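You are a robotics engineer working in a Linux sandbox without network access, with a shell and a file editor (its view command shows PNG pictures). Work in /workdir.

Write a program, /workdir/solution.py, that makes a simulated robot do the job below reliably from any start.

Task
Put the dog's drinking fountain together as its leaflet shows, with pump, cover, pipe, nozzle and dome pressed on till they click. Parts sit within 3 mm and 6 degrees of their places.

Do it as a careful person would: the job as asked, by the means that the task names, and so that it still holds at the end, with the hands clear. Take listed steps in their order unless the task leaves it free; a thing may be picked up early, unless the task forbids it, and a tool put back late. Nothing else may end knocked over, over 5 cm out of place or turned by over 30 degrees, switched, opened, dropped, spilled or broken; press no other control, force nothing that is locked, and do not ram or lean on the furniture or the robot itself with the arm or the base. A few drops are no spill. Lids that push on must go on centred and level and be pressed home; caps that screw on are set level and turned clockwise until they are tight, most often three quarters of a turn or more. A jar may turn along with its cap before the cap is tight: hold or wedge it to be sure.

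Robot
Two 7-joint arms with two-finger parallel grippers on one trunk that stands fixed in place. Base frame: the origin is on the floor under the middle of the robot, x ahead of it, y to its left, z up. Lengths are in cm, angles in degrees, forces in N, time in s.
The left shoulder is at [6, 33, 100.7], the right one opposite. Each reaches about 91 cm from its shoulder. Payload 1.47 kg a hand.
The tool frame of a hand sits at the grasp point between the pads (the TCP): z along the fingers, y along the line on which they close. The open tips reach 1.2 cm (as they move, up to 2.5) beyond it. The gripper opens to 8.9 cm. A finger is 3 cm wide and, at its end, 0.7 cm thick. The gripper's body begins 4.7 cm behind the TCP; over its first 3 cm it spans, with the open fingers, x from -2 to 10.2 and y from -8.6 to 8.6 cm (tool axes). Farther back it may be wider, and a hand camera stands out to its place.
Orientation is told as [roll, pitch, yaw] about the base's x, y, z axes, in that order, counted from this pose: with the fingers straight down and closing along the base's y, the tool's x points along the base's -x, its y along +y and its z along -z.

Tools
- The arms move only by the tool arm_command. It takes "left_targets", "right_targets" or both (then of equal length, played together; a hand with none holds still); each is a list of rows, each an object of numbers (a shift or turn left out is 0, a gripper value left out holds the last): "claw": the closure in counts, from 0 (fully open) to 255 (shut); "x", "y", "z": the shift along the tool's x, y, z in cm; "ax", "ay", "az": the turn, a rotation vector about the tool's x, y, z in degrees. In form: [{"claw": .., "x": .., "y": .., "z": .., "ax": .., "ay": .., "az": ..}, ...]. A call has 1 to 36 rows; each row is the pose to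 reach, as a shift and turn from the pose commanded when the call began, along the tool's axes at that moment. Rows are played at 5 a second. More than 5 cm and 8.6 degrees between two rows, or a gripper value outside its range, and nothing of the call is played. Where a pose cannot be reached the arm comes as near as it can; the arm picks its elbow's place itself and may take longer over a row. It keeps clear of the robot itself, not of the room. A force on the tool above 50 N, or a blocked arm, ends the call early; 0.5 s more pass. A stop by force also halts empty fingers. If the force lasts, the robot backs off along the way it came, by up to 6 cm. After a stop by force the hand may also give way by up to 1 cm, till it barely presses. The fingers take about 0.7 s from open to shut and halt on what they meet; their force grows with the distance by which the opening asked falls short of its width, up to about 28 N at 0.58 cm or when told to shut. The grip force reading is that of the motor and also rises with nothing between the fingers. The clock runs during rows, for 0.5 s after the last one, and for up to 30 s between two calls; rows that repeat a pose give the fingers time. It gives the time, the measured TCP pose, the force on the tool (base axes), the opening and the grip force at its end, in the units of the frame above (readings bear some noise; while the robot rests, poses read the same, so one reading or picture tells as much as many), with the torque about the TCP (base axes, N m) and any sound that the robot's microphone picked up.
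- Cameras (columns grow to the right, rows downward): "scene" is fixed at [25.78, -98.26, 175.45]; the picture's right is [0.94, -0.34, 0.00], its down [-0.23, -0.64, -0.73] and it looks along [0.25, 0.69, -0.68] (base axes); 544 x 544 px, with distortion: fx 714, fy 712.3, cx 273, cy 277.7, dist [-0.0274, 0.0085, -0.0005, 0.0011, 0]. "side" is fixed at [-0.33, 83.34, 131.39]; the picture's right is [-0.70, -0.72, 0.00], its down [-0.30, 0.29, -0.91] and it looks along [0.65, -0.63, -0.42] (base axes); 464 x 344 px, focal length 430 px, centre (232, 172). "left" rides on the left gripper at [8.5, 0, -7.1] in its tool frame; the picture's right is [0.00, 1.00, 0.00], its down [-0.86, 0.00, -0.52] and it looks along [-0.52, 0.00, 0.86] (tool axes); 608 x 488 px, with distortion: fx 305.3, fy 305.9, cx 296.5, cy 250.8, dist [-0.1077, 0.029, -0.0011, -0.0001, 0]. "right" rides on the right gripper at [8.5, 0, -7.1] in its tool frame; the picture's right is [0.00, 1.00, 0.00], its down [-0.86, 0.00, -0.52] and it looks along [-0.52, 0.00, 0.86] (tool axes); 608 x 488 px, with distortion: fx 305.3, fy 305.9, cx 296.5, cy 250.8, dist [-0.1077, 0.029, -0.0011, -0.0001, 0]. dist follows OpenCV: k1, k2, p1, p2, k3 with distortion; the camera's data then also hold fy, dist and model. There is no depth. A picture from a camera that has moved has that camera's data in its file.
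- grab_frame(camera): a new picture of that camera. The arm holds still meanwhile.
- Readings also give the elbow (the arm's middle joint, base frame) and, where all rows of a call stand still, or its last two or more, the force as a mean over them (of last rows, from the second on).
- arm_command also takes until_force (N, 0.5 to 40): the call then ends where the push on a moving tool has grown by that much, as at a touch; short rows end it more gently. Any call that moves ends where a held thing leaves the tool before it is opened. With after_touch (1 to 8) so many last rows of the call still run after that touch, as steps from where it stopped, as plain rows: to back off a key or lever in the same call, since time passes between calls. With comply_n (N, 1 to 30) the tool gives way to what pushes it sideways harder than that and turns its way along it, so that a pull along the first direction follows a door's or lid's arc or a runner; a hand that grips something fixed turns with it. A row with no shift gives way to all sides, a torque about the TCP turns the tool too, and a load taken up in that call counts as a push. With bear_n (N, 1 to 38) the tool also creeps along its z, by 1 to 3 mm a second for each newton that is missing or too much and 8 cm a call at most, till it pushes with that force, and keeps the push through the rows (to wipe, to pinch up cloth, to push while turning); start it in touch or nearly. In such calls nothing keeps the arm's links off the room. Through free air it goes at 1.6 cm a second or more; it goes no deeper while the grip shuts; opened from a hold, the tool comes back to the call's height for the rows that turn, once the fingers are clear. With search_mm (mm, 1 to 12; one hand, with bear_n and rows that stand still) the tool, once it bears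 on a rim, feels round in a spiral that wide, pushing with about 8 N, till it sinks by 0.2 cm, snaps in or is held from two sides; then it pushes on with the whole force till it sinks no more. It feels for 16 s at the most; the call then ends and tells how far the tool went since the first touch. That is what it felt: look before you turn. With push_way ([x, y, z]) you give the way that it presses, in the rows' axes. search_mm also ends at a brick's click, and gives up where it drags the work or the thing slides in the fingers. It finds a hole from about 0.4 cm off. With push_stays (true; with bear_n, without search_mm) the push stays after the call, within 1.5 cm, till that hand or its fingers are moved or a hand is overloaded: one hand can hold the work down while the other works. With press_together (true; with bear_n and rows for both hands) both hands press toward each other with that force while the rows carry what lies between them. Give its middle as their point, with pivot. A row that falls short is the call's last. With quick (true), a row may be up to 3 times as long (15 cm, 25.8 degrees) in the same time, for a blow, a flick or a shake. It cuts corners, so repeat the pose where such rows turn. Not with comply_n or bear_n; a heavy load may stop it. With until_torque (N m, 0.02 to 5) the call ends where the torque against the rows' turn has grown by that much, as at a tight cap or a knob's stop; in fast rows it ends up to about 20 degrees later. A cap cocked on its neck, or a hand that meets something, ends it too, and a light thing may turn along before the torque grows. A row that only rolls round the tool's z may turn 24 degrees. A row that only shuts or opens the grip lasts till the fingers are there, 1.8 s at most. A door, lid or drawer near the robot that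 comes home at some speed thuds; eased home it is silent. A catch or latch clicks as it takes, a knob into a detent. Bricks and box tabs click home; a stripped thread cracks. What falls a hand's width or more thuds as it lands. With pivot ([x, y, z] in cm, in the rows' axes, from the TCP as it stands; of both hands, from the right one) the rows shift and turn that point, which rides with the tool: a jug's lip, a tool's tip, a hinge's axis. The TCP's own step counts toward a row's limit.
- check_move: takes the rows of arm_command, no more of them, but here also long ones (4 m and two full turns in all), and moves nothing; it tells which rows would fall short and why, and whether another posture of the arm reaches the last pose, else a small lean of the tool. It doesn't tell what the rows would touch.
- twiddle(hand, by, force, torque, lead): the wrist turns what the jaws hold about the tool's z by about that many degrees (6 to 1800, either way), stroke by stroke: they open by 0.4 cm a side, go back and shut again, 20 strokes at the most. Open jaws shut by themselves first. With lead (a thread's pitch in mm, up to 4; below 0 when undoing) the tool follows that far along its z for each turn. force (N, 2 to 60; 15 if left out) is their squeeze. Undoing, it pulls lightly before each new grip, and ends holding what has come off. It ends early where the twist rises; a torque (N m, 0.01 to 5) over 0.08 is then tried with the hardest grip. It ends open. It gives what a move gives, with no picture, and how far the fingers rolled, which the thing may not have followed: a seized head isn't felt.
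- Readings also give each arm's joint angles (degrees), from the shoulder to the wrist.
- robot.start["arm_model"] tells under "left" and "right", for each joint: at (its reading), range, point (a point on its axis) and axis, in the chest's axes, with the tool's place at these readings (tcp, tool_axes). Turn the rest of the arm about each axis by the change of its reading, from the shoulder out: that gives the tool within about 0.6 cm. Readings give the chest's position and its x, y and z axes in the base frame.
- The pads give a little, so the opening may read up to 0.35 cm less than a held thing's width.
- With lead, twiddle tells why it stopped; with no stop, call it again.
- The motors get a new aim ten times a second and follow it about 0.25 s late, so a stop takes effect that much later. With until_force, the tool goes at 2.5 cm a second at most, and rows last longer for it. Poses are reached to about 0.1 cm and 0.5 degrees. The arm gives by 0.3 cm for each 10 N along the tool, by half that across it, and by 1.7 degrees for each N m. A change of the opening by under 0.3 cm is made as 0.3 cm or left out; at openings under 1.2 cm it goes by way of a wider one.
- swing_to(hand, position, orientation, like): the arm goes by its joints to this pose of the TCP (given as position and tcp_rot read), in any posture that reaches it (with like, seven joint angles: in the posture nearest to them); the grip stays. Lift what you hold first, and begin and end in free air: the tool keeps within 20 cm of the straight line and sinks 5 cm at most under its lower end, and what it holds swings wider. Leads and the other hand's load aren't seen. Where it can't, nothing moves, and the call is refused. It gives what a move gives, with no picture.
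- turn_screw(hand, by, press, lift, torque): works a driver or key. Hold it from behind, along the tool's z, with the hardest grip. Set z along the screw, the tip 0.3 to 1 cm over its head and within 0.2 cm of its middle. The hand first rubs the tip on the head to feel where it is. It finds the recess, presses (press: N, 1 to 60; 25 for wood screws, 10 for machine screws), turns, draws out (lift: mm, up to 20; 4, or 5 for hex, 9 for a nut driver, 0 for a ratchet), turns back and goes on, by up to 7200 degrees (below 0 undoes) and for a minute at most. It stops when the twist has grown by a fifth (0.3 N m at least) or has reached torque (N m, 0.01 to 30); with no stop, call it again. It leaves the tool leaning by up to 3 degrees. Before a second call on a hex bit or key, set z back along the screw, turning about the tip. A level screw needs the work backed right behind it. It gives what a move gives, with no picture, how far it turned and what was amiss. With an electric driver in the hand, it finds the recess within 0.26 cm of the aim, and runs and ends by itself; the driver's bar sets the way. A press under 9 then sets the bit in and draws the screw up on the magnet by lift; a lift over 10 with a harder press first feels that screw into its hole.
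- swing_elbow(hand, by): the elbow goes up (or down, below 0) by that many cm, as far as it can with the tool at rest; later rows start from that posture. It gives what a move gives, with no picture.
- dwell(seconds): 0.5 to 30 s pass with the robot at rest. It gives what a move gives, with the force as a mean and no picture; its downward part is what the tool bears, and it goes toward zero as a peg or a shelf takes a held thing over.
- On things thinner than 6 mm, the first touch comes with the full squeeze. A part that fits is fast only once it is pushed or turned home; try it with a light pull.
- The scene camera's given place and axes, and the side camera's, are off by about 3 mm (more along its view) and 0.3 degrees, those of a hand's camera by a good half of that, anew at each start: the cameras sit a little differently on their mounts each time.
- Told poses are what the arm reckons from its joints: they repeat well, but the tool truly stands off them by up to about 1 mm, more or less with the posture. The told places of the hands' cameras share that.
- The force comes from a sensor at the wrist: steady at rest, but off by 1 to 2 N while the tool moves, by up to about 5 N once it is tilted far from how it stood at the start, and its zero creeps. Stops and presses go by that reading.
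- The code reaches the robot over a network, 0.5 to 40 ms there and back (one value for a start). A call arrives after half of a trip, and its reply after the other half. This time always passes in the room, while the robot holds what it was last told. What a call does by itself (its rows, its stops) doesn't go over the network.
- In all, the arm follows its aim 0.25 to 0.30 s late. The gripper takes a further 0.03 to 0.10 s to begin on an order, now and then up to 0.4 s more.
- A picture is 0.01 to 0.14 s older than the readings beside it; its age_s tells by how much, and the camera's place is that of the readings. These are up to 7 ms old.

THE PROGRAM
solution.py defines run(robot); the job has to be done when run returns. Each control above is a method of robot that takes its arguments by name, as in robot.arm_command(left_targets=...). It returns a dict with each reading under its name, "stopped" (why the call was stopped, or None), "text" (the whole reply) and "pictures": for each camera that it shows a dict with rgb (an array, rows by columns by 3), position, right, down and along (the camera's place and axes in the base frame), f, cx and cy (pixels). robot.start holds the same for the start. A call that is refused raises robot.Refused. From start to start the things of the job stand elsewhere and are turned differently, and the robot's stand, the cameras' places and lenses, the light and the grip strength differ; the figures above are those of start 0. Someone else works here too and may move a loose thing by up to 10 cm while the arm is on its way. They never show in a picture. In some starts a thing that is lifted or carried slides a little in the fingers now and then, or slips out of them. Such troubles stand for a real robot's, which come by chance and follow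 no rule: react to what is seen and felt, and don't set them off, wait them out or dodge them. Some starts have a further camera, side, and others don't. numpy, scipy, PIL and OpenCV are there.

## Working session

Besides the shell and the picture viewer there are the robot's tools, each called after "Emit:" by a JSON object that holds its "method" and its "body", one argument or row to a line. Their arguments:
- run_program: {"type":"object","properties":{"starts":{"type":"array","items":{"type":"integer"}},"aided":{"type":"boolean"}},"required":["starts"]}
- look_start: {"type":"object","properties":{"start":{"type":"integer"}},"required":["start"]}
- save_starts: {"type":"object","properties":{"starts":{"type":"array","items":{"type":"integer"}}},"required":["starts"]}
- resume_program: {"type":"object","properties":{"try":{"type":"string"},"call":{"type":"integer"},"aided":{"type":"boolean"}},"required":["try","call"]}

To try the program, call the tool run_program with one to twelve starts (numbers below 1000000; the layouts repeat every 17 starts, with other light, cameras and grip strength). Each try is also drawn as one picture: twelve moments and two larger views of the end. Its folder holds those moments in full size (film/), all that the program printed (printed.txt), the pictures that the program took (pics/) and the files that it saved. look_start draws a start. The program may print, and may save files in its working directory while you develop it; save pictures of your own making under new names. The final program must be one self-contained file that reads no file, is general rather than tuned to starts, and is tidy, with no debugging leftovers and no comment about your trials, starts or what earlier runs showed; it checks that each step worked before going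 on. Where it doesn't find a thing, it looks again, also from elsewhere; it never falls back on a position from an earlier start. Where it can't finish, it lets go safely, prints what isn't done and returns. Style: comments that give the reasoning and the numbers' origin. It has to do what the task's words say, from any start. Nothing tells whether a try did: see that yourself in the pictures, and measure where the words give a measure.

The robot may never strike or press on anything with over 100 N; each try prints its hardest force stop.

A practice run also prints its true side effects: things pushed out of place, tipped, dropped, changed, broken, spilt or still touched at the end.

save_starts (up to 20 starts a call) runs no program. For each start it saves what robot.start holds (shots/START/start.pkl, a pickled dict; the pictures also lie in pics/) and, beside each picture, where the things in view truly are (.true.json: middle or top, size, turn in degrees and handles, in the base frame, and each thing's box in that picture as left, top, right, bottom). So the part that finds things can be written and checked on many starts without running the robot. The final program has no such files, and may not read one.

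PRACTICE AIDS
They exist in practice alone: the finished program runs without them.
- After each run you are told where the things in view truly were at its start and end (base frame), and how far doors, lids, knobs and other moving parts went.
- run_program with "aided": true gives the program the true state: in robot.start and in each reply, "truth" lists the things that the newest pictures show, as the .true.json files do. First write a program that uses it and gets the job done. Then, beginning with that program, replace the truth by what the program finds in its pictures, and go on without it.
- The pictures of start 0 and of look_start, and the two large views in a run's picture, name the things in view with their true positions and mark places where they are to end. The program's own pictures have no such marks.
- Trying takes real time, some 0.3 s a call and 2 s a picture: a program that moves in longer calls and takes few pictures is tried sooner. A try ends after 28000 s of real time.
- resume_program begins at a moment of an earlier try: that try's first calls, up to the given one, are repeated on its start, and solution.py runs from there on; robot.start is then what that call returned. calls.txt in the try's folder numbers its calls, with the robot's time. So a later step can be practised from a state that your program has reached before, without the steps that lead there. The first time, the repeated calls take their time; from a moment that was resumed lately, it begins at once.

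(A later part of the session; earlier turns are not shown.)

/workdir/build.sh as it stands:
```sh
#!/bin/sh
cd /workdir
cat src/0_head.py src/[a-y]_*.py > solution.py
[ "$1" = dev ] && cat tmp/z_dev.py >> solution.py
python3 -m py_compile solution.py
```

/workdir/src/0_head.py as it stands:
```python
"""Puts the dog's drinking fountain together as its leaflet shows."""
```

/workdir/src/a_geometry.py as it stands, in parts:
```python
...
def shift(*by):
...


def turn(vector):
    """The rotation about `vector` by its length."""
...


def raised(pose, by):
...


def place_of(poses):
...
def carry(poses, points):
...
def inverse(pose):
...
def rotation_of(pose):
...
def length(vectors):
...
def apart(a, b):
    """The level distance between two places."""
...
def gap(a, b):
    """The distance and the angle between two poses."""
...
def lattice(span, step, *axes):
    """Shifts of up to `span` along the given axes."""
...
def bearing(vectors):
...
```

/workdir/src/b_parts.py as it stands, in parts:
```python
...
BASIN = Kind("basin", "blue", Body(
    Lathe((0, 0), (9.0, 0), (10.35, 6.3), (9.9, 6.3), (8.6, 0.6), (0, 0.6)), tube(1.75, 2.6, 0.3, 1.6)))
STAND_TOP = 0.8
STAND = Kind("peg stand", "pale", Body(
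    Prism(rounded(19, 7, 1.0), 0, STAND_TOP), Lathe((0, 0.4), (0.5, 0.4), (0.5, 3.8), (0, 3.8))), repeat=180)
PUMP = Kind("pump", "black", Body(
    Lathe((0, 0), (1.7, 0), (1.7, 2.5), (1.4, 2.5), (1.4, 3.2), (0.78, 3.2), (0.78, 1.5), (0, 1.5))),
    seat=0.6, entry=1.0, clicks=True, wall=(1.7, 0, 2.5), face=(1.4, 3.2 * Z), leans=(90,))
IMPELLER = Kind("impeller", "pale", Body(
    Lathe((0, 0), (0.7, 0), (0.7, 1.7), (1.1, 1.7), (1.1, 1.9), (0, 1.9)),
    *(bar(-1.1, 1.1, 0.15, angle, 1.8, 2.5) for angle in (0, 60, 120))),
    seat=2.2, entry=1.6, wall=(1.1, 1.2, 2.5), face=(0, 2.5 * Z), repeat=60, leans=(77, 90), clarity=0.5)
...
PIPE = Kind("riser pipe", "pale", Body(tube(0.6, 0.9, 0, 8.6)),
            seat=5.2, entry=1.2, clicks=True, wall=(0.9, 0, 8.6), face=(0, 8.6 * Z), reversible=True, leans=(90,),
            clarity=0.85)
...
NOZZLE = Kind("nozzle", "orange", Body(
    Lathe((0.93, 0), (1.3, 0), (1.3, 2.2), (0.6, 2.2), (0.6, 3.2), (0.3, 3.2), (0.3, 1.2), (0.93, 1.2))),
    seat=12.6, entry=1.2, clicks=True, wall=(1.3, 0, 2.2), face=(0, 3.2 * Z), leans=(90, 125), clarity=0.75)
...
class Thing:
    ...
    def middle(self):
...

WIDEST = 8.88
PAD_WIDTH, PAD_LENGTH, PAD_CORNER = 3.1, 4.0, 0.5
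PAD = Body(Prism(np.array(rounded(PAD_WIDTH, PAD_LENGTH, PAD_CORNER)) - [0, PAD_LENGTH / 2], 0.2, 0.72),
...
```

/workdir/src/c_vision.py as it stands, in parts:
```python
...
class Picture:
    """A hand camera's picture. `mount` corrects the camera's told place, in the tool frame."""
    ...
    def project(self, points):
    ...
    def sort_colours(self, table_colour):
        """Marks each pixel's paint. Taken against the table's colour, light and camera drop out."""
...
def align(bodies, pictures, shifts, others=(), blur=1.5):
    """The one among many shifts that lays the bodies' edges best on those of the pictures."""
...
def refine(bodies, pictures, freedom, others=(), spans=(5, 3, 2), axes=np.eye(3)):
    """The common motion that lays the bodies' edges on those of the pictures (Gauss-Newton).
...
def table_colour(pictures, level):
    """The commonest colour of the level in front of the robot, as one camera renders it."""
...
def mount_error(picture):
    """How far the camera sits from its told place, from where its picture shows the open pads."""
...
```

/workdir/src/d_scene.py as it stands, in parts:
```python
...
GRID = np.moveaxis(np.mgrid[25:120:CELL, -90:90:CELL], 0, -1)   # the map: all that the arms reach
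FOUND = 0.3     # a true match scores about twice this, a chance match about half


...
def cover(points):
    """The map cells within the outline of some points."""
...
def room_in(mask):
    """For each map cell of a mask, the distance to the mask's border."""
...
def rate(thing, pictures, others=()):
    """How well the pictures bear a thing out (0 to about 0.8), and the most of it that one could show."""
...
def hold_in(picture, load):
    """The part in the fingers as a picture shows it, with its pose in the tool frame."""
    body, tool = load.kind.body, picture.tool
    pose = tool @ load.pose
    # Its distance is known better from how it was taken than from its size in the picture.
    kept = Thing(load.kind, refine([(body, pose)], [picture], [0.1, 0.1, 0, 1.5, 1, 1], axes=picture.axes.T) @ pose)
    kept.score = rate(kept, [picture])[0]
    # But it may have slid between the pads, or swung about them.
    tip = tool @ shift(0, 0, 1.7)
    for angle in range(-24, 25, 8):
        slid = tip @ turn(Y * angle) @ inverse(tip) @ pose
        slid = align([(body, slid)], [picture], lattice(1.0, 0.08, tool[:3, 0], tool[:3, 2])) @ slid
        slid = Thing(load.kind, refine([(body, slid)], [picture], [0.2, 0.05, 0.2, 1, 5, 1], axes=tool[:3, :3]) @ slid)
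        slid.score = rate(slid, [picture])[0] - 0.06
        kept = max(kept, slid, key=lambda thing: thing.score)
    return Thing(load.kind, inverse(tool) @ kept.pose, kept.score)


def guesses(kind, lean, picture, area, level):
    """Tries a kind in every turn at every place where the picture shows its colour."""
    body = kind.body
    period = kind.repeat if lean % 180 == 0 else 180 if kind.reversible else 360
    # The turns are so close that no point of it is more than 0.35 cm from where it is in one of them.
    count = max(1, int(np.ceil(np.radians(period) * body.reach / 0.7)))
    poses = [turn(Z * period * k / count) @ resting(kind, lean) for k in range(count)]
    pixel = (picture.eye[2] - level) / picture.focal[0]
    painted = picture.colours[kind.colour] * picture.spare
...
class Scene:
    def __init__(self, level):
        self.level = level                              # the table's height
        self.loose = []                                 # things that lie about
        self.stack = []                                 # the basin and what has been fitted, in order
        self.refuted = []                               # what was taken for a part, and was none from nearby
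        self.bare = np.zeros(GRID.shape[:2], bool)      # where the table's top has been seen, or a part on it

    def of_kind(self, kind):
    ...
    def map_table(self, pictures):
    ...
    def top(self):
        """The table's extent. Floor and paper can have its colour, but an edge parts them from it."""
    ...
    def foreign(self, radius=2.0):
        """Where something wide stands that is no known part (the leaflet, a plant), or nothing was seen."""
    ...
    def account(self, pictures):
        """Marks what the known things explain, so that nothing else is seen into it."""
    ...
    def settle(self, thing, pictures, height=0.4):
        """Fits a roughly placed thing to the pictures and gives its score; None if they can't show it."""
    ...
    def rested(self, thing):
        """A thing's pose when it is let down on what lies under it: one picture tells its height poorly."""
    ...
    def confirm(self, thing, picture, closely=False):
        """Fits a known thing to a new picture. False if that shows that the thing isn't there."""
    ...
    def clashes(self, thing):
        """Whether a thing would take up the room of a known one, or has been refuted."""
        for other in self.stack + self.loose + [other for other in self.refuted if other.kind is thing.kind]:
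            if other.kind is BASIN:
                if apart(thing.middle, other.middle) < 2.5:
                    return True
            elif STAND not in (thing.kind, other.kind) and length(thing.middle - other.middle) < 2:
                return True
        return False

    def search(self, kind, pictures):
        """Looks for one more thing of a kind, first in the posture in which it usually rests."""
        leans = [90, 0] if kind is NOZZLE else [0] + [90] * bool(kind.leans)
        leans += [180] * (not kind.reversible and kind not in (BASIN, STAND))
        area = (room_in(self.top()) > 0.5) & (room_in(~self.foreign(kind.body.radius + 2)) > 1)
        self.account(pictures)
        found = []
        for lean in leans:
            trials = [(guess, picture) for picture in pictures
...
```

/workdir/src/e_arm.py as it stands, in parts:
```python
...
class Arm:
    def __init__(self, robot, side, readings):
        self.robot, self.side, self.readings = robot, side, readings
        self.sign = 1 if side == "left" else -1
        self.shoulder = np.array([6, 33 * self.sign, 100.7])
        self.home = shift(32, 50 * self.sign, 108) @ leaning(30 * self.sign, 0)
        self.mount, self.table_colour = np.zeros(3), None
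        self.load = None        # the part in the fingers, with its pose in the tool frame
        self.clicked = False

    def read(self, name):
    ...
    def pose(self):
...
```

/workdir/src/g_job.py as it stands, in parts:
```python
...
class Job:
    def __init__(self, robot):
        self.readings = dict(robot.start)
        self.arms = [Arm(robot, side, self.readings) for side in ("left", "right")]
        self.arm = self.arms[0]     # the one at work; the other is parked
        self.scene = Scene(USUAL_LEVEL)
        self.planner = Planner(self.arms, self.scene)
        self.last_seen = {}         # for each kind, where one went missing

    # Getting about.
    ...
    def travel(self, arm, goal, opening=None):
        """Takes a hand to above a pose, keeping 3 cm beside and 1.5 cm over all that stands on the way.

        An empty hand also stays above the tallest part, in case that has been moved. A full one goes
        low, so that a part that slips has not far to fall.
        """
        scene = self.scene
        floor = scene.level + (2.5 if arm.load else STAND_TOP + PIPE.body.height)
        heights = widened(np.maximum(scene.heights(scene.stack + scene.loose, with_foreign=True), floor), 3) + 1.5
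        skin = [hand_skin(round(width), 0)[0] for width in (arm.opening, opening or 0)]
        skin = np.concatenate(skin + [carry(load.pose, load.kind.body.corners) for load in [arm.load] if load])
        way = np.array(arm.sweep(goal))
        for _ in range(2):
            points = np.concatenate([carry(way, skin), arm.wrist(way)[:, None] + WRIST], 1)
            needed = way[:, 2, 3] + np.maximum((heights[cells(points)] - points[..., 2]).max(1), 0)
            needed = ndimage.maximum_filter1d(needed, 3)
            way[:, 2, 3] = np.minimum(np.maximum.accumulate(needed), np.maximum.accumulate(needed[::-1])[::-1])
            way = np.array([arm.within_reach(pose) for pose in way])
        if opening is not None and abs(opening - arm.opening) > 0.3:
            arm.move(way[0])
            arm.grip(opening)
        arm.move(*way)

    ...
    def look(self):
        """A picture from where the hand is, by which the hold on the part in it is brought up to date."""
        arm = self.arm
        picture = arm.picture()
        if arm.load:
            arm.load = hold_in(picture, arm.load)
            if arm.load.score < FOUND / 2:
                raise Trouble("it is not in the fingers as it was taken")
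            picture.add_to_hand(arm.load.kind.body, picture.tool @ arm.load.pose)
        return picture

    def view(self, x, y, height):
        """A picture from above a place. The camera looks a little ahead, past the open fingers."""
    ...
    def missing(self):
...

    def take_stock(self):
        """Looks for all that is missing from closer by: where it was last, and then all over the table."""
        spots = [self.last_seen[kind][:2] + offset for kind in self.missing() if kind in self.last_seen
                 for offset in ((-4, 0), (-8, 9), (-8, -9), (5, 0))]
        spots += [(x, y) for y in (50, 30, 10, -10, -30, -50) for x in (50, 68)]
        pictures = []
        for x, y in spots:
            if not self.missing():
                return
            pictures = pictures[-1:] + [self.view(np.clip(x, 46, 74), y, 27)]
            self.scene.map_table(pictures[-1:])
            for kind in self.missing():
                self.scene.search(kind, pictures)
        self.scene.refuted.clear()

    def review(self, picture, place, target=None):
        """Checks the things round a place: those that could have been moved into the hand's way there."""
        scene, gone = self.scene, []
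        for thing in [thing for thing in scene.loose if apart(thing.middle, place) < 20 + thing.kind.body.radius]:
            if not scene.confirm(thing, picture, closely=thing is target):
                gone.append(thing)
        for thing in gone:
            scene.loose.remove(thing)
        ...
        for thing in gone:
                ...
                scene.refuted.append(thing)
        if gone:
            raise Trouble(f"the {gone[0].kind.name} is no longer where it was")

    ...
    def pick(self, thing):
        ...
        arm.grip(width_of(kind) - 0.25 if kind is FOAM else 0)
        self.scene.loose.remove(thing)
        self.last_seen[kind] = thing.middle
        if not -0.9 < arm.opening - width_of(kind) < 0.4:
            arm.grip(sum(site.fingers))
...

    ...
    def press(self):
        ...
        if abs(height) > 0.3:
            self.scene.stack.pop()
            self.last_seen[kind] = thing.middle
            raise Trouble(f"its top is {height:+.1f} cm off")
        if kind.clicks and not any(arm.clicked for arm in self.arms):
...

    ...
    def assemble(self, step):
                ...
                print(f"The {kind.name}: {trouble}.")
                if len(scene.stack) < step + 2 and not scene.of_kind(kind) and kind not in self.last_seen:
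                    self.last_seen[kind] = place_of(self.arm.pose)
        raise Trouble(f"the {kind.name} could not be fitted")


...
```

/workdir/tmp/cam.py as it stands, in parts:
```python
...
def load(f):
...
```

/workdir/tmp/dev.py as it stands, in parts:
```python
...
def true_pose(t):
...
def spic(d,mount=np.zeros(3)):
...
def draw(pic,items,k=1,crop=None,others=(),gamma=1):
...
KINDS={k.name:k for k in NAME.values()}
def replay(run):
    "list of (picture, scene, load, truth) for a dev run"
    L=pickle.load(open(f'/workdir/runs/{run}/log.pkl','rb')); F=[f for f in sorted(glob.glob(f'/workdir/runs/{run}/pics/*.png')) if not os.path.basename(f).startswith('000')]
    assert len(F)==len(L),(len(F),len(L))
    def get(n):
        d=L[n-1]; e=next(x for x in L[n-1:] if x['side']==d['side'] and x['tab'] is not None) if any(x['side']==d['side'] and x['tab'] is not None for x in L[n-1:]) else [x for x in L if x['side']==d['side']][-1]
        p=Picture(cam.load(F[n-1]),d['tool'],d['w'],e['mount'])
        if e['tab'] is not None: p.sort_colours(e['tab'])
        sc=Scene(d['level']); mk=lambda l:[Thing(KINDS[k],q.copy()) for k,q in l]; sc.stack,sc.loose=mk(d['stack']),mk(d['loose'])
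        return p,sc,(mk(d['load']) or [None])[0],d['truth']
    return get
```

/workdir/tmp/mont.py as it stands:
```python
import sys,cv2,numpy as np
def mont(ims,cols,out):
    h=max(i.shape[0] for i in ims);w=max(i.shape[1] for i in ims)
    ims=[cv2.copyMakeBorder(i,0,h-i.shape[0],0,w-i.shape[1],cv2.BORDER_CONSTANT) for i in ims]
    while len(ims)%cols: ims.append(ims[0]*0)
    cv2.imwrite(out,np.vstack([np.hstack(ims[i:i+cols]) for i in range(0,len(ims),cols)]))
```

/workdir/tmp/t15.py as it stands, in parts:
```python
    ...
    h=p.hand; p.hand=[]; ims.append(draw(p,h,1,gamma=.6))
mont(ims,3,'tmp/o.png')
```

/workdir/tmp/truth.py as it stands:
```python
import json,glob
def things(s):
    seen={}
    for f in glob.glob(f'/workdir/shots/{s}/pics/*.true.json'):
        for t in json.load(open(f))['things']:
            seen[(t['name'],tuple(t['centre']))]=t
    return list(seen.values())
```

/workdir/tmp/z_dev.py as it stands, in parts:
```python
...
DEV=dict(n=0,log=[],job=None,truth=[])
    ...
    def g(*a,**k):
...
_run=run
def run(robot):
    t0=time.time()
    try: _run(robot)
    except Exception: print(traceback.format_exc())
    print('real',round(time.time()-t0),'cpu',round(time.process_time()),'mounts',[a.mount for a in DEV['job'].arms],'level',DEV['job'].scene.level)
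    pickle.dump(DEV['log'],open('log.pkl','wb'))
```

```bash
cd /workdir; cat > tmp/t16.py <<'E'
from dev import *
get=replay('011_start8'); P=[get(n)[0] for n in range(1,7)]
sc=get(7)[1]; sc.level=74; sc.loose=[t for t in sc.loose if t.kind is not IMPELLER]; sc.map_table(P); 
th=Thing(IMPELLER,shift(69.2,24.8,74)@turn(Z*173))
ims=[draw(p,[],k=5,crop=(th.middle,120)) for p in P[:3]]
sc.account(P)
area = (room_in(sc.top()) > 0.5) & (room_in(~sc.foreign(IMPELLER.body.radius + 2)) > 1)
for p in P[:3]:
    G=sorted(guesses(IMPELLER,0,p,area,74),key=lambda g:-g.score)
    print([(g.middle[:2].round(),round(g.score,2)) for g in G[:6]],[round(g.score,2) for g in G if apart(g.middle,th.middle)<1][:3])
for a in range(0,60,10):
    t=Thing(IMPELLER,th.pose@turn(Z*a)); print(a,sc.settle(t,P),t.middle,bearing(t.pose[:3,0])%60,[rate(t,[p]) for p in P[:3]])
ims+=[draw(p,[(IMPELLER.body,th.pose)],k=5,crop=(th.middle,120)) for p in P[:3]]
for p in P[:3]:
    u,v=p.project(th.middle).astype(int); ims.append(cv2.resize((np.dstack([p.colours['pale'],p.colours['table'],p.colours['black']])*255).astype(np.uint8)[v-24:v+24,u-24:u+24],None,fx=5,fy=5,interpolation=0))
mont(ims,3,'tmp/o.png')
E
python3 tmp/t16.py; cat runs/011_start8/calls.txt | head -70 | awk '{printf "%s %s %s; ", $1,$2,$4}'
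```

```text
1 5.1 arm_command; 2 8.1 arm_command; 3 13.2 arm_command; 4 15.3 arm_command; 5 15.3 grab_frame; 6 17.8 arm_command; 7 17.8 grab_frame; 8 20.2 arm_command; 9 20.3 grab_frame; 10 25.3 arm_command; 11 27.8 arm_command; 12 27.8 grab_frame; 13 30.2 arm_command; 14 30.3 grab_frame; 15 32.7 arm_command; 16 32.7 grab_frame; 17 62.8 check_move; 18 63.7 arm_command; 19 65.0 arm_command; 20 67.8 arm_command; 21 71.8 arm_command; 22 74.4 arm_command; 23 75.2 arm_command; 24 76.2 check_move; 25 77.5 arm_command; 26 78.8 arm_command; 27 81.2 arm_command; 28 81.2 grab_frame; 29 83.4 arm_command; 30 86.7 arm_command; 31 86.7 grab_frame; 32 88.6 arm_command; 33 90.2 arm_command; 34 91.5 arm_command; 35 91.6 check_move; 36 94.5 arm_command; 37 94.5 grab_frame; 38 96.2 arm_command; 39 98.8 arm_command; 40 98.8 grab_frame; 41 100.4 arm_command; 42 102.1 arm_command; 43 102.9 arm_command; 44 103.7 arm_command; 45 104.4 arm_command; 46 105.4 arm_command; 47 106.6 arm_command; 48 106.7 check_move; 49 107.8 arm_command; 50 109.0 arm_command; 51 109.9 arm_command; 52 113.1 arm_command; 53 114.6 arm_command; 54 115.4 arm_command; 55 116.1 arm_command; 56 116.9 arm_command; 57 117.7 arm_command; 58 118.4 arm_command; 59 119.2 arm_command; 60 120.0 arm_command; 61 149.1 arm_command; 62 150.1 arm_command; Traceback (most recent call last):
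  File "/workdir/tmp/t16.py", line 3, in <module>
    sc=get(7)[1]; sc.level=74; sc.loose=[t for t in sc.loose if t.kind is not IMPELLER]; sc.map_table(P);
                                                                                         ~~~~~~~~~~~~^^^
  File "<string>", line 735, in map_table
KeyError: 'table'
```

```bash
cd /workdir; python3 - <<'E'
s=open('tmp/dev.py').read()
s=s[:s.index("def replay")]+'''def replay(run):
    "get(n) -> (picture, scene, load, truth) for a dev run"
    L=pickle.load(open(f'/workdir/runs/{run}/log.pkl','rb')); F=[f for f in sorted(glob.glob(f'/workdir/runs/{run}/pics/*.png'),key=lambda f:int(os.path.basename(f).split('_')[0])) if not os.path.basename(f).startswith('000')]
    assert len(F)==len(L),(len(F),len(L))
    cal={}
    for h,o in (('left',0),('right',3)):
        ps=[Picture(cam.load(F[k]),L[k]['tool'],L[k]['w'],np.zeros(3)) for k in range(o,o+3)]
        cal[h]=np.median([mount_error(p) for p in ps],0),table_colour(ps,74)
    def get(n):
        d=L[n-1]; p=Picture(cam.load(F[n-1]),d['tool'],d['w'],cal[d['side']][0]); p.sort_colours(cal[d['side']][1])
        sc=Scene(d['level']); mk=lambda l:[Thing(KINDS[k],q.copy()) for k,q in l]; sc.stack,sc.loose=mk(d['stack']),mk(d['loose'])
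        return p,sc,(mk(d['load']) or [None])[0],d['truth']
    get.L=L
    return get
'''
open('tmp/dev.py','w').write(s)
E
python3 tmp/t16.py
```

```text
[(array([69., 25.]), np.float64(0.13)), (array([69., 25.]), np.float64(0.13)), (array([69., 26.]), np.float64(0.12)), (array([86., 27.]), np.float64(0.02)), (array([86., 27.]), np.float64(-0.01)), (array([60.,  8.]), np.float64(-0.03))] [np.float64(0.13), np.float64(0.13), np.float64(0.12)]
[(array([69., 25.]), np.float64(0.17)), (array([69., 25.]), np.float64(0.15)), (array([69., 25.]), np.float64(0.12)), (array([ 98., -18.]), np.float64(0.05)), (array([ 99., -18.]), np.float64(0.04)), (array([ 99., -18.]), np.float64(0.03))] [np.float64(0.17), np.float64(0.15), np.float64(0.12)]
[(array([69., 24.]), np.float64(0.11)), (array([69., 25.]), np.float64(0.1)), (array([69., 25.]), np.float64(0.1)), (array([ 98., -18.]), np.float64(0.04)), (array([100.,  30.]), np.float64(0.04)), (array([99., 30.]), np.float64(0.01))] [np.float64(0.11), np.float64(0.1), np.float64(0.1)]
0 0.2674167198520829 [69.2  24.92 74.97] 57.49321557580083 [(np.float64(0.3547696536717798), np.float64(1.0)), (np.float64(0.0034014947792053263), np.float64(1.0)), (np.float64(0.19736606368251458), np.float64(1.0))]
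10 0.25894178715575056 [69.26 24.92 74.93] 3.3577523513238248 [(np.float64(0.2908254285449564), np.float64(1.0)), (np.float64(0.02188305718963496), np.float64(1.0)), (np.float64(0.2492755571276426), np.float64(1.0))]
20 0.2489789866750008 [69.24 24.92 74.97] 6.544324324491299 [(np.float64(0.2609861169382274), np.float64(1.0)), (np.float64(0.04623196150276281), np.float64(1.0)), (np.float64(0.24919613583232927), np.float64(1.0))]
30 0.14462648553383067 [69.09 24.74 75.38] 28.068044813118064 [(np.float64(0.10205389496980978), np.float64(1.0)), (np.float64(0.07401061860721807), np.float64(1.0)), (np.float64(0.13707739746373312), np.float64(1.0))]
40 0.1942450939847368 [69.15 24.89 75.14] 39.70866267130569 [(np.float64(0.23768267750185865), np.float64(1.0)), (np.float64(0.06845013903058103), np.float64(1.0)), (np.float64(0.14606060533533416), np.float64(1.0))]
50 0.24768843250052622 [69.15 24.93 75.04] 44.840044743797364 [(np.float64(0.32287464588244974), np.float64(1.0)), (np.float64(0.08109112245995932), np.float64(1.0)), (np.float64(0.15312878968068763), np.float64(1.0))]
```

View /workdir/tmp/o.png

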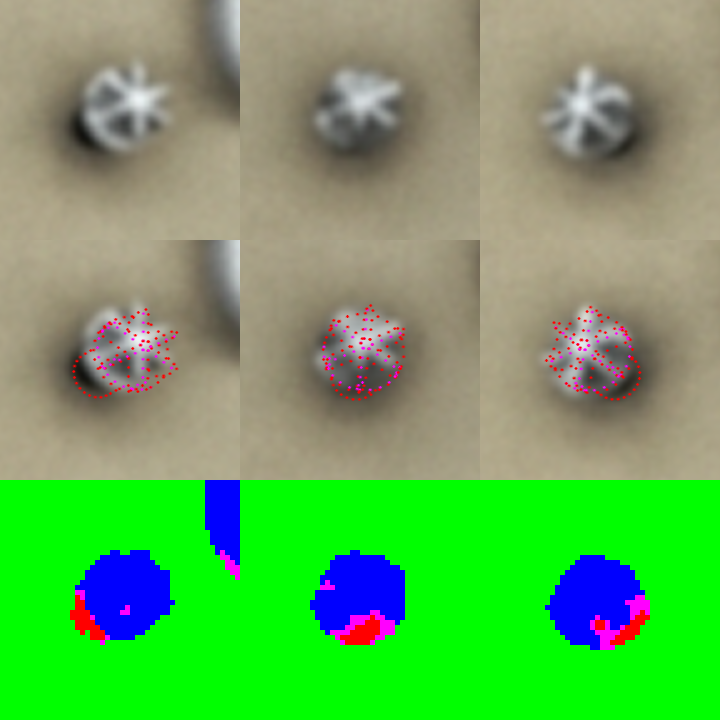

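```bash
cd /workdir; cat > tmp/t17.py <<'E'
from dev import *
ims=[]
for s in (1,2,3,4,5,6,7,9,10,11,12,13):
    D=pickle.load(open(f'runs/010_start{s}/shots.pkl','rb'))
    ds=[d for d in D if d['hand']=='left' and d['tag']=='survey']
    m=np.median([mount_error(spic(d)) for d in ds],0); tab=table_colour([spic(d,m) for d in ds],74)
    for d in D:
        if d['tag']!='impeller': continue
        p=spic(d,m); p.sort_colours(tab); t=[t for t in d['truth'] if t['name']=='impeller']
        if not t: continue
        th=Thing(IMPELLER,true_pose(t[0])); sc=Scene(74.); sc.loose=[th]+[Thing(STAND,true_pose(t)) for t in d['truth'] if t['name']=='peg stand']
        p0=th.pose.copy(); r=sc.confirm(th,p)
        print(s,r,round(th.score,2),place_of(th.pose)-place_of(p0),rotation_of(th.pose@inverse(p0)),length(p.eye-th.middle).round())
        ims+=[draw(p,[],k=4,crop=(th.middle,110)),draw(p,[(IMPELLER.body,th.pose)],k=4,crop=(th.middle,110))]
mont(ims,6,'tmp/o.png')
E
python3 tmp/t17.py
```

```text
1 True 0.76 [-0.04  0.03 -0.  ] [ 0.   -0.    0.07] 21.0
2 True 0.83 [0.   0.04 0.  ] [-0. -0.  1.] 21.0
3 True 0.83 [-0.01 -0.04 -0.  ] [ 0.   -0.   -1.29] 21.0
4 True 0.86 [-0.13 -0.01  0.  ] [-0.   -0.   -0.12] 21.0
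5 True 0.55 [ 0.13 -0.15  0.  ] [-0.   -0.    0.36] 38.0
6 True 0.85 [0.06 0.01 0.  ] [-0.   -0.   -0.65] 21.0
7 True 0.87 [-0.03  0.02  0.  ] [ 0.   -0.    0.13] 21.0
9 True 0.73 [-0.03  0.03  0.  ] [ 0.   -0.   -0.31] 21.0
10 True 0.85 [-0.01 -0.    0.  ] [ 0.   -0.   -0.61] 21.0
11 True 0.86 [ 0.06 -0.04  0.  ] [ 0.   -0.   -0.25] 21.0
12 True 0.54 [-0.01 -0.18  0.  ] [-0.   -0.   -0.55] 38.0
13 True 0.93 [-0.09  0.09  0.  ] [-0.   -0.    0.16] 21.0
```

View /workdir/tmp/o.png

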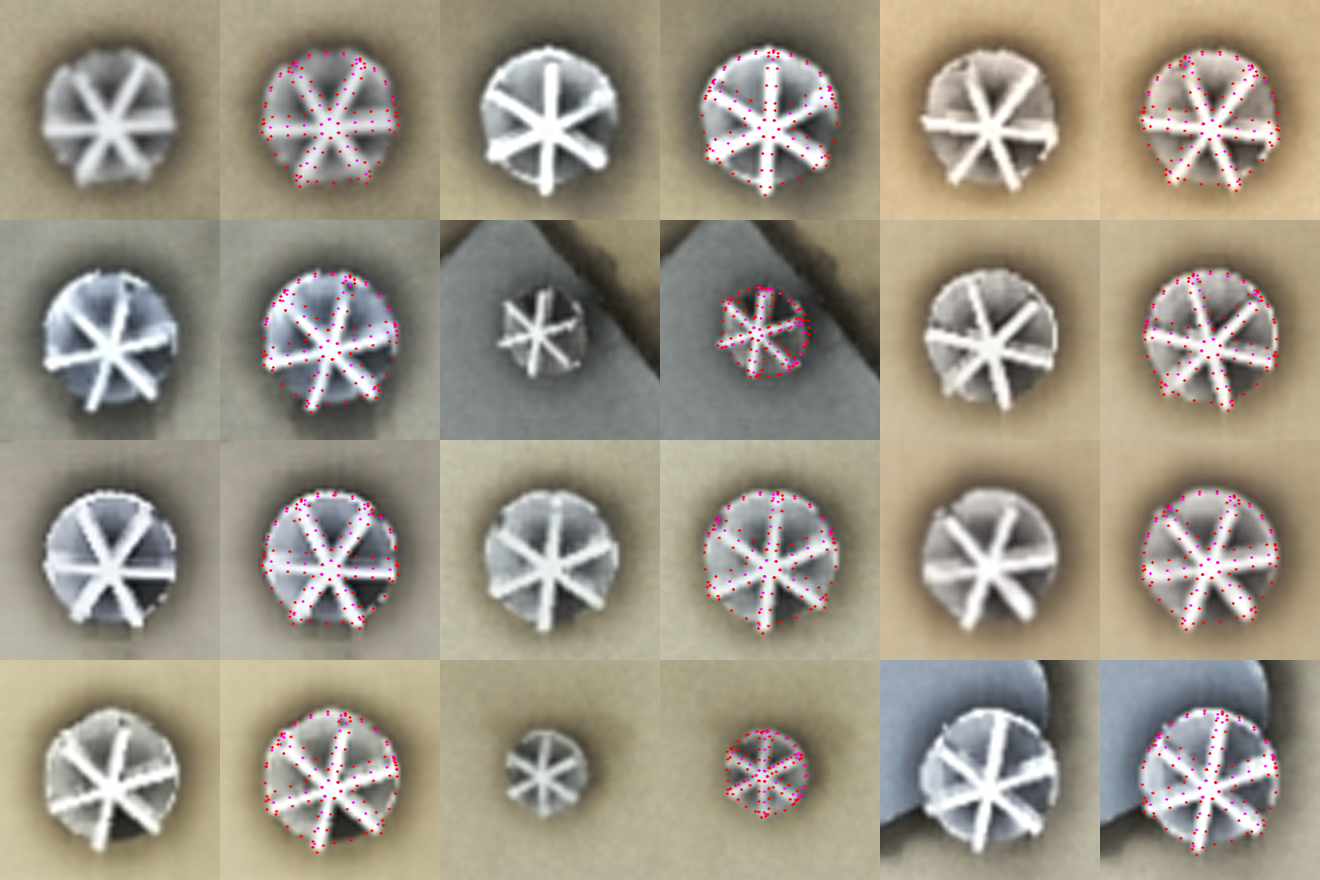

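```bash
cd /workdir; cat > tmp/t18.py <<'E'
from dev import *
get=replay('011_start8'); ims=[]
p,sc,load,T=get(9); first=load.pose
for n in (9,10):
    p,sc,load,T=get(n); pose=p.tool@first; b=sc.stack[0]; b.pose[:2,3]=66.2,-1.7
    print(rate(Thing(PUMP,pose),[p]),[t for t in T if t['name']=='pump'],carry(pose,PUMP.body.middle))
    ims+=[draw(p,[],k=4,crop=(carry(pose,PUMP.body.middle),300),gamma=.6),draw(p,[(PUMP.body,pose)],k=4,crop=(carry(pose,PUMP.body.middle),300),gamma=.6),draw(p,[(BASIN.body,b.pose)],k=1.5,crop=(b.middle-2*Z,300),others=[(PUMP.body,pose)])]
mont(ims,3,'tmp/o.png')
E
python3 tmp/t18.py
```

```text
(np.float64(0.41878756230380293), np.float64(1.0)) [{'name': 'pump', 'centre': [63.1, -3.6, 83.3], 'size': [3.4, 3.4, 3.2], 'yaw': -154.0, 'tilt': 1, 'foot_top_z': [81.6, 84.9]}] [62.99 -3.63 83.38]
(np.float64(0.3944558277837729), np.float64(1.0)) [{'name': 'pump', 'centre': [66.4, -1.6, 78.7], 'size': [3.4, 3.4, 3.2], 'yaw': -153.0, 'tilt': 1, 'foot_top_z': [77.0, 80.3]}] [66.22 -1.58 78.76]
```

View /workdir/tmp/o.png

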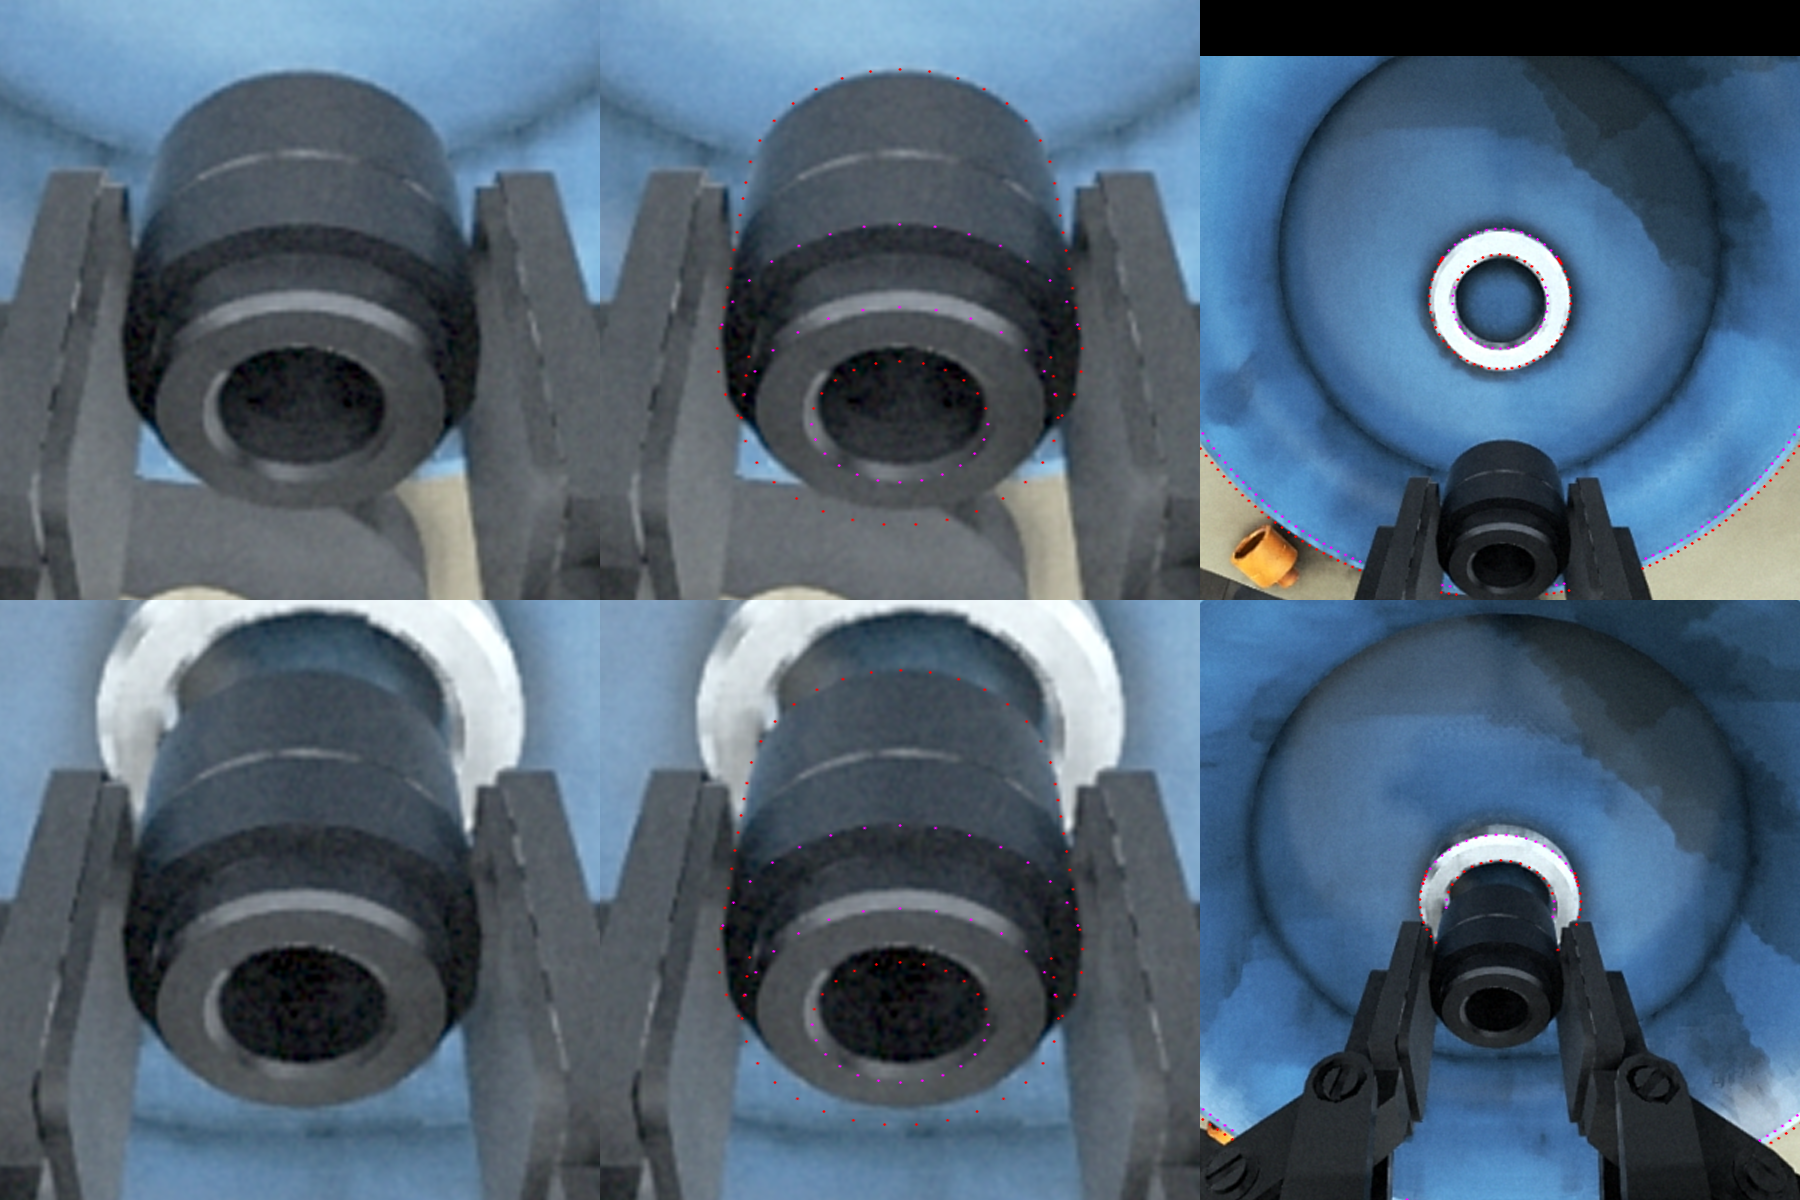

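```bash
cd /workdir; cat > tmp/sub.py <<'E'
def sub(f,a,b,n=1):
    f=f if '/' in f else __import__('glob').glob(f'/workdir/src/{f}_*.py')[0]
    s=open(f).read(); assert s.count(a)>=1,(f,a); assert n==0 or s.count(a)==1,('many',f,a); open(f,'w').write(s.replace(a,b))
def cut(f,a,b,new):
    "replace from a up to (not including) b"
    f=f if '/' in f else __import__('glob').glob(f'/workdir/src/{f}_*.py')[0]
    s=open(f).read(); i=s.index(a); j=s.index(b,i) if b else len(s); open(f,'w').write(s[:i]+new+s[j:])
E
PYTHONPATH=tmp python3 - <<'E'
from sub import *
sub('d','''FOUND = 0.3     # a true match scores about twice this, a chance match about half
''','''# A true match scores 0.5 to 0.9 from nearby and a chance match up to 0.4. So a new thing has to do well,
# while one that is expected only has to do fairly.
SURE, FAIR = 0.45, 0.3
''')
sub('d','''        self.refuted = []                               # what was taken for a part, and was none from nearby
''','''        self.leads = {}                                 # for a missing kind, the places worth a closer look
''')
cut('d','''        """Whether a thing would take up''','''            if other.kind is BASIN''','''        """Whether a thing would take up the room of a known one."""
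        for other in self.stack + self.loose:
''')
cut('d','''    def search(self''',None,'''    def lose(self, thing):
        (self.loose if thing in self.loose else self.stack).remove(thing)
        self.leads[thing.kind] = [thing.middle]

    def search(self, kind, pictures):
        """Looks for one more thing of a kind, first in the posture in which it usually rests."""
        leans = [90, 0] if kind is NOZZLE else [0] + [90] * bool(kind.leans)
        leans += [180] * (not kind.reversible and kind not in (BASIN, STAND))
        area = (room_in(self.top()) > 0.5) & (room_in(~self.foreign(kind.body.radius + 2)) > 1)
        area &= apart(np.abs(GRID), SHOULDER) < 88
        self.account(pictures)
        found, doubtful = [], []
        for lean in leans:
            trials = [(guess, picture) for picture in pictures
                      for guess in guesses(kind, lean, picture, area, self.level) if not self.clashes(guess)]
            trials.sort(key=lambda trial: -trial[0].score)
            if kind is PIPE and lean == 0:
                trials[:0] = [(Thing(PIPE, raised(stand.pose, STAND_TOP)), pictures[-1]) for stand in self.of_kind(STAND)]
            for guess, picture in trials[:8]:
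                if self.settle(guess, [picture]):
                    doubtful.append((guess.score * (1.5 if lean == leans[0] else 1), guess.middle))
                    if (self.settle(guess, pictures) or 0) > SURE:
                        found.append(guess)
            if any(thing.score > SURE + 0.1 for thing in found):
                break
        for picture in pictures:
            picture.spare = np.ones_like(picture.spare)
        if not found:
            leads = self.leads.setdefault(kind, [])
            for score, place in sorted(doubtful, key=lambda entry: -entry[0]):
                if score > FAIR and len(leads) < 4 and all(apart(place, lead) > 8 for lead in leads):
                    leads.append(place)
            return None
        best = max(found, key=lambda thing: thing.score)
        best.pose = self.rested(best)
        self.settle(best, pictures, height=0)
        (self.stack if kind is BASIN else self.loose).append(best)
        self.bare |= room_in(~cover(carry(best.pose, kind.body.corners))) < 1
        return best
''')
sub('d','FOUND','FAIR',0)
cut('d','''    # Its distance is known better''','''def guesses''','''    # Where it shows as expected, its distance is known better from how it was taken than from its size.
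    kept = Thing(load.kind, refine([(body, pose)], [picture], [0.1, 0.1, 0, 1.5, 1, 1], axes=picture.axes.T) @ pose)
    kept.score = rate(kept, [picture])[0]
    trials = [kept]
    if kept.score < FAIR or length(kept.middle - carry(pose, body.middle)) > 0.15 or gap(kept.pose, pose)[1] > 3:
        # It has slid between the pads, or swung about them.
        tip = tool @ shift(0, 0, 1.7)
        for angle in range(-24, 25, 8):
            slid = tip @ turn(Y * angle) @ inverse(tip) @ pose
            slid = align([(body, slid)], [picture], lattice(1.0, 0.08, tool[:3, 0], tool[:3, 2])) @ slid
            slid = refine([(body, slid)], [picture], [0.2, 0.05, 0.2, 1, 5, 1], axes=tool[:3, :3]) @ slid
            trials.append(Thing(load.kind, slid, rate(Thing(load.kind, slid), [picture])[0] - 0.05))
    best = max(trials, key=lambda thing: thing.score)
    return Thing(load.kind, inverse(tool) @ best.pose, best.score)


''')
sub('b','WIDEST = 8.88\n','SHOULDER = np.array([6, 33, 100.7])     # the left one\nWIDEST = 8.88\n')
sub('e','np.array([6, 33 * self.sign, 100.7])','SHOULDER * (1, self.sign, 1)')
sub('g','''        self.last_seen = {}         # for each kind, where one went missing
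''','')
sub('g','FOUND / 2','FAIR / 2')
cut('g','''    def take_stock(self):''','''    def review''','''    def take_stock(self):
        """Looks for all that is missing from closer by: where there is a lead, and else all over the table."""
        scene, visited, pictures = self.scene, [], []
        all_over = [(x, y) for y in (50, 30, 10, -10, -30, -50) for x in (54, 72)]
        while self.missing():
            spots = [lead for kind in self.missing() for lead in scene.leads.get(kind, [])] + all_over
            spots = [spot for spot in spots if all(apart(spot, other) > 4 for other in visited)]
            if not spots:
                break
            visited.append(spots[0])
            picture = self.view(np.clip(spots[0][0] - 5, 44, 74), spots[0][1], 24)
            scene.map_table([picture])
            for kind in self.missing():
                scene.search(kind, [picture])
        scene.leads.clear()

''')
sub('g','scene, visited, pictures = self.scene, [], []','scene, visited = self.scene, []')
cut('g','''        scene, gone = self.scene, []''','''        if gone:''','''        scene = self.scene
        gone = [thing for thing in scene.loose if apart(thing.middle, place) < 20 + thing.kind.body.radius
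                and not scene.confirm(thing, picture, closely=thing is target)]
        for thing in gone:
            scene.lose(thing)
        for thing in gone:
            scene.search(thing.kind, [picture])
''')
sub('g','''        self.scene.loose.remove(thing)
        self.last_seen[kind] = thing.middle
''','''        self.scene.lose(thing)
''')
sub('g','''            self.scene.stack.pop()
            self.last_seen[kind] = thing.middle
''','''            self.scene.lose(thing)
''')
sub('g','''                if len(scene.stack) < step + 2 and not scene.of_kind(kind) and kind not in self.last_seen:
                    self.last_seen[kind] = place_of(self.arm.pose)
''','''                scene.leads.setdefault(kind, []).insert(0, place_of(self.arm.pose))
''')
sub('b','(1.4, 2.5), (1.4, 3.2), (0.78, 3.2), (0.78, 1.5), (0, 1.5))),','(1.4, 2.5), (1.4, 3.08), (1.28, 3.2), (0.85, 3.2), (0.73, 3.08),\n          (0.73, 1.5), (0, 1.5))),')
sub('tmp/z_dev.py',"""def run(robot):
    t0=time.time()
    try: _run(robot)""","""class Timed:
    def __init__(s,r): s.r=r; s.start=r.start; s.Refused=r.Refused; s.T={}
    def __getattr__(s,n):
        def f(**k):
            t0=time.time(); o=getattr(s.r,n)(**k); s.T[n]=round(s.T.get(n,0)+time.time()-t0,1); return o
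        return f
def run(robot):
    t0=time.time(); robot=Timed(robot)
    try: _run(robot)""")
sub('tmp/z_dev.py',"print('real',round","print(robot.T,'real',round")
sub('tmp/z_dev.py',"    pickle.dump(DEV","    print('.'*1500)\n    pickle.dump(DEV")
E
./build.sh dev
```

```text
(no output)
```

Emit:
{"method": "run_program", "body": {
  "starts": [8],
  "aided": true
}}

```text
start 8: the program ran to its end; ended at 553 s after 334 calls; force stops 0; side effects: none; picture: runs/012_start8/film.png
truly, at the start (base frame, cm): fountain basin middle [66.2, -1.7, 77.1], turned -87.0 degrees; impeller middle [69.2, 24.8, 75.3], turned 173.0 degrees; foam sleeve middle [62.4, -45.8, 75.7], turned 160.0 degrees; slotted tower middle [52.4, 47.2, 78.0], turned -71.0 degrees; filter holder middle [67.3, 43.5, 75.5], turned -134.0 degrees; charcoal filter middle [49.7, -10.2, 74.9], turned -88.0 degrees; charcoal filter middle [48.0, -27.5, 74.9], turned -101.0 degrees; steel drinking plate middle [75.1, -32.7, 75.2], turned 162.0 degrees; pump middle [55.8, -28.1, 75.6], turned 176.0 degrees; pump cover middle [78.9, -18.4, 75.6], turned -28.0 degrees; riser pipe middle [52.0, 24.9, 79.1], turned -97.0 degrees; nozzle middle [48.0, 2.2, 75.3], turned -121.0 degrees; splash dome middle [72.6, 18.2, 75.0], turned 89.0 degrees; peg stand middle [52.0, 24.9, 75.9], turned -97.0 degrees
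truly, at the end (base frame, cm): fountain basin middle [66.1, -1.7, 77.1], turned -87.0 degrees; impeller middle [66.1, -1.7, 77.5], turned 165.0 degrees; foam sleeve middle [66.2, -0.3, 79.8], turned -169.0 degrees; slotted tower middle [52.4, 47.2, 78.0], turned -71.0 degrees; filter holder middle [67.3, 43.5, 75.5], turned -134.0 degrees; charcoal filter middle [49.7, -10.2, 74.9], turned -88.0 degrees; charcoal filter middle [48.0, -27.5, 74.9], turned -101.0 degrees; steel drinking plate middle [75.1, -32.7, 75.2], turned 162.0 degrees; pump middle [66.1, -1.7, 76.2], turned -156.0 degrees; pump cover middle [66.1, -1.7, 78.8], turned -16.0 degrees; riser pipe middle [52.0, 24.9, 79.1], turned -97.0 degrees; nozzle middle [48.0, 2.2, 75.3], turned -121.0 degrees; splash dome middle [72.6, 18.2, 75.0], turned 89.0 degrees; peg stand middle [52.0, 24.9, 75.9], turned -97.0 degrees; fountain leaflet middle [98.7, 6.0, 87.3], turned -82.0 degrees
z0 w8.85
  search foam sleeve: none
 pic80 left t538 [46.92  9.95 87.43] tilt39 az0 w8.85
  search foam sleeve: none cpu2
 pic81 right t550 [62.65 -0.92 89.52] tilt39 az-0 w8.85
  search foam sleeve: none
The foam sleeve: the arm fell short of its aim.
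Not done: the foam sleeve could not be fitted.
Traceback (most recent call last):
  File "solution.py", line 1655, in run
    try: _run(robot)
         ~~~~^^^^^^^
  File "solution.py", line 1600, in run
    job.use(None)
    ~~~~~~~^^^^^^
  File "solution.py", line 1327, in use
    self.travel(other, other.home)
    ~~~~~~~~~~~^^^^^^^^^^^^^^^^^^^
  File "solution.py", line 1351, in travel
    arm.move(*way)
    ~~~~~~~~^^^^^^
  File "solution.py", line 1020, in move
    raise Trouble("the arm fell short of its aim")
<run_path>.Trouble: the arm fell short of its aim

{'arm_command': 1218.4, 'grab_frame': 95.1, 'check_move': 5.5} real 1407 cpu 93 mounts [array([-0.14, -0.32,  0.13]), array([-0.14,  0.05,  0.15])] level 74.17129419855576
............................................................................................................................................................................................................................................................................................................................................................................................................................................................................................................................................................................................................................................................................................................................................................................................................................................................................................................................................................................................................................................................................................................................................................................................................................................................................................................................................................................................................................................................................................................................................................
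```

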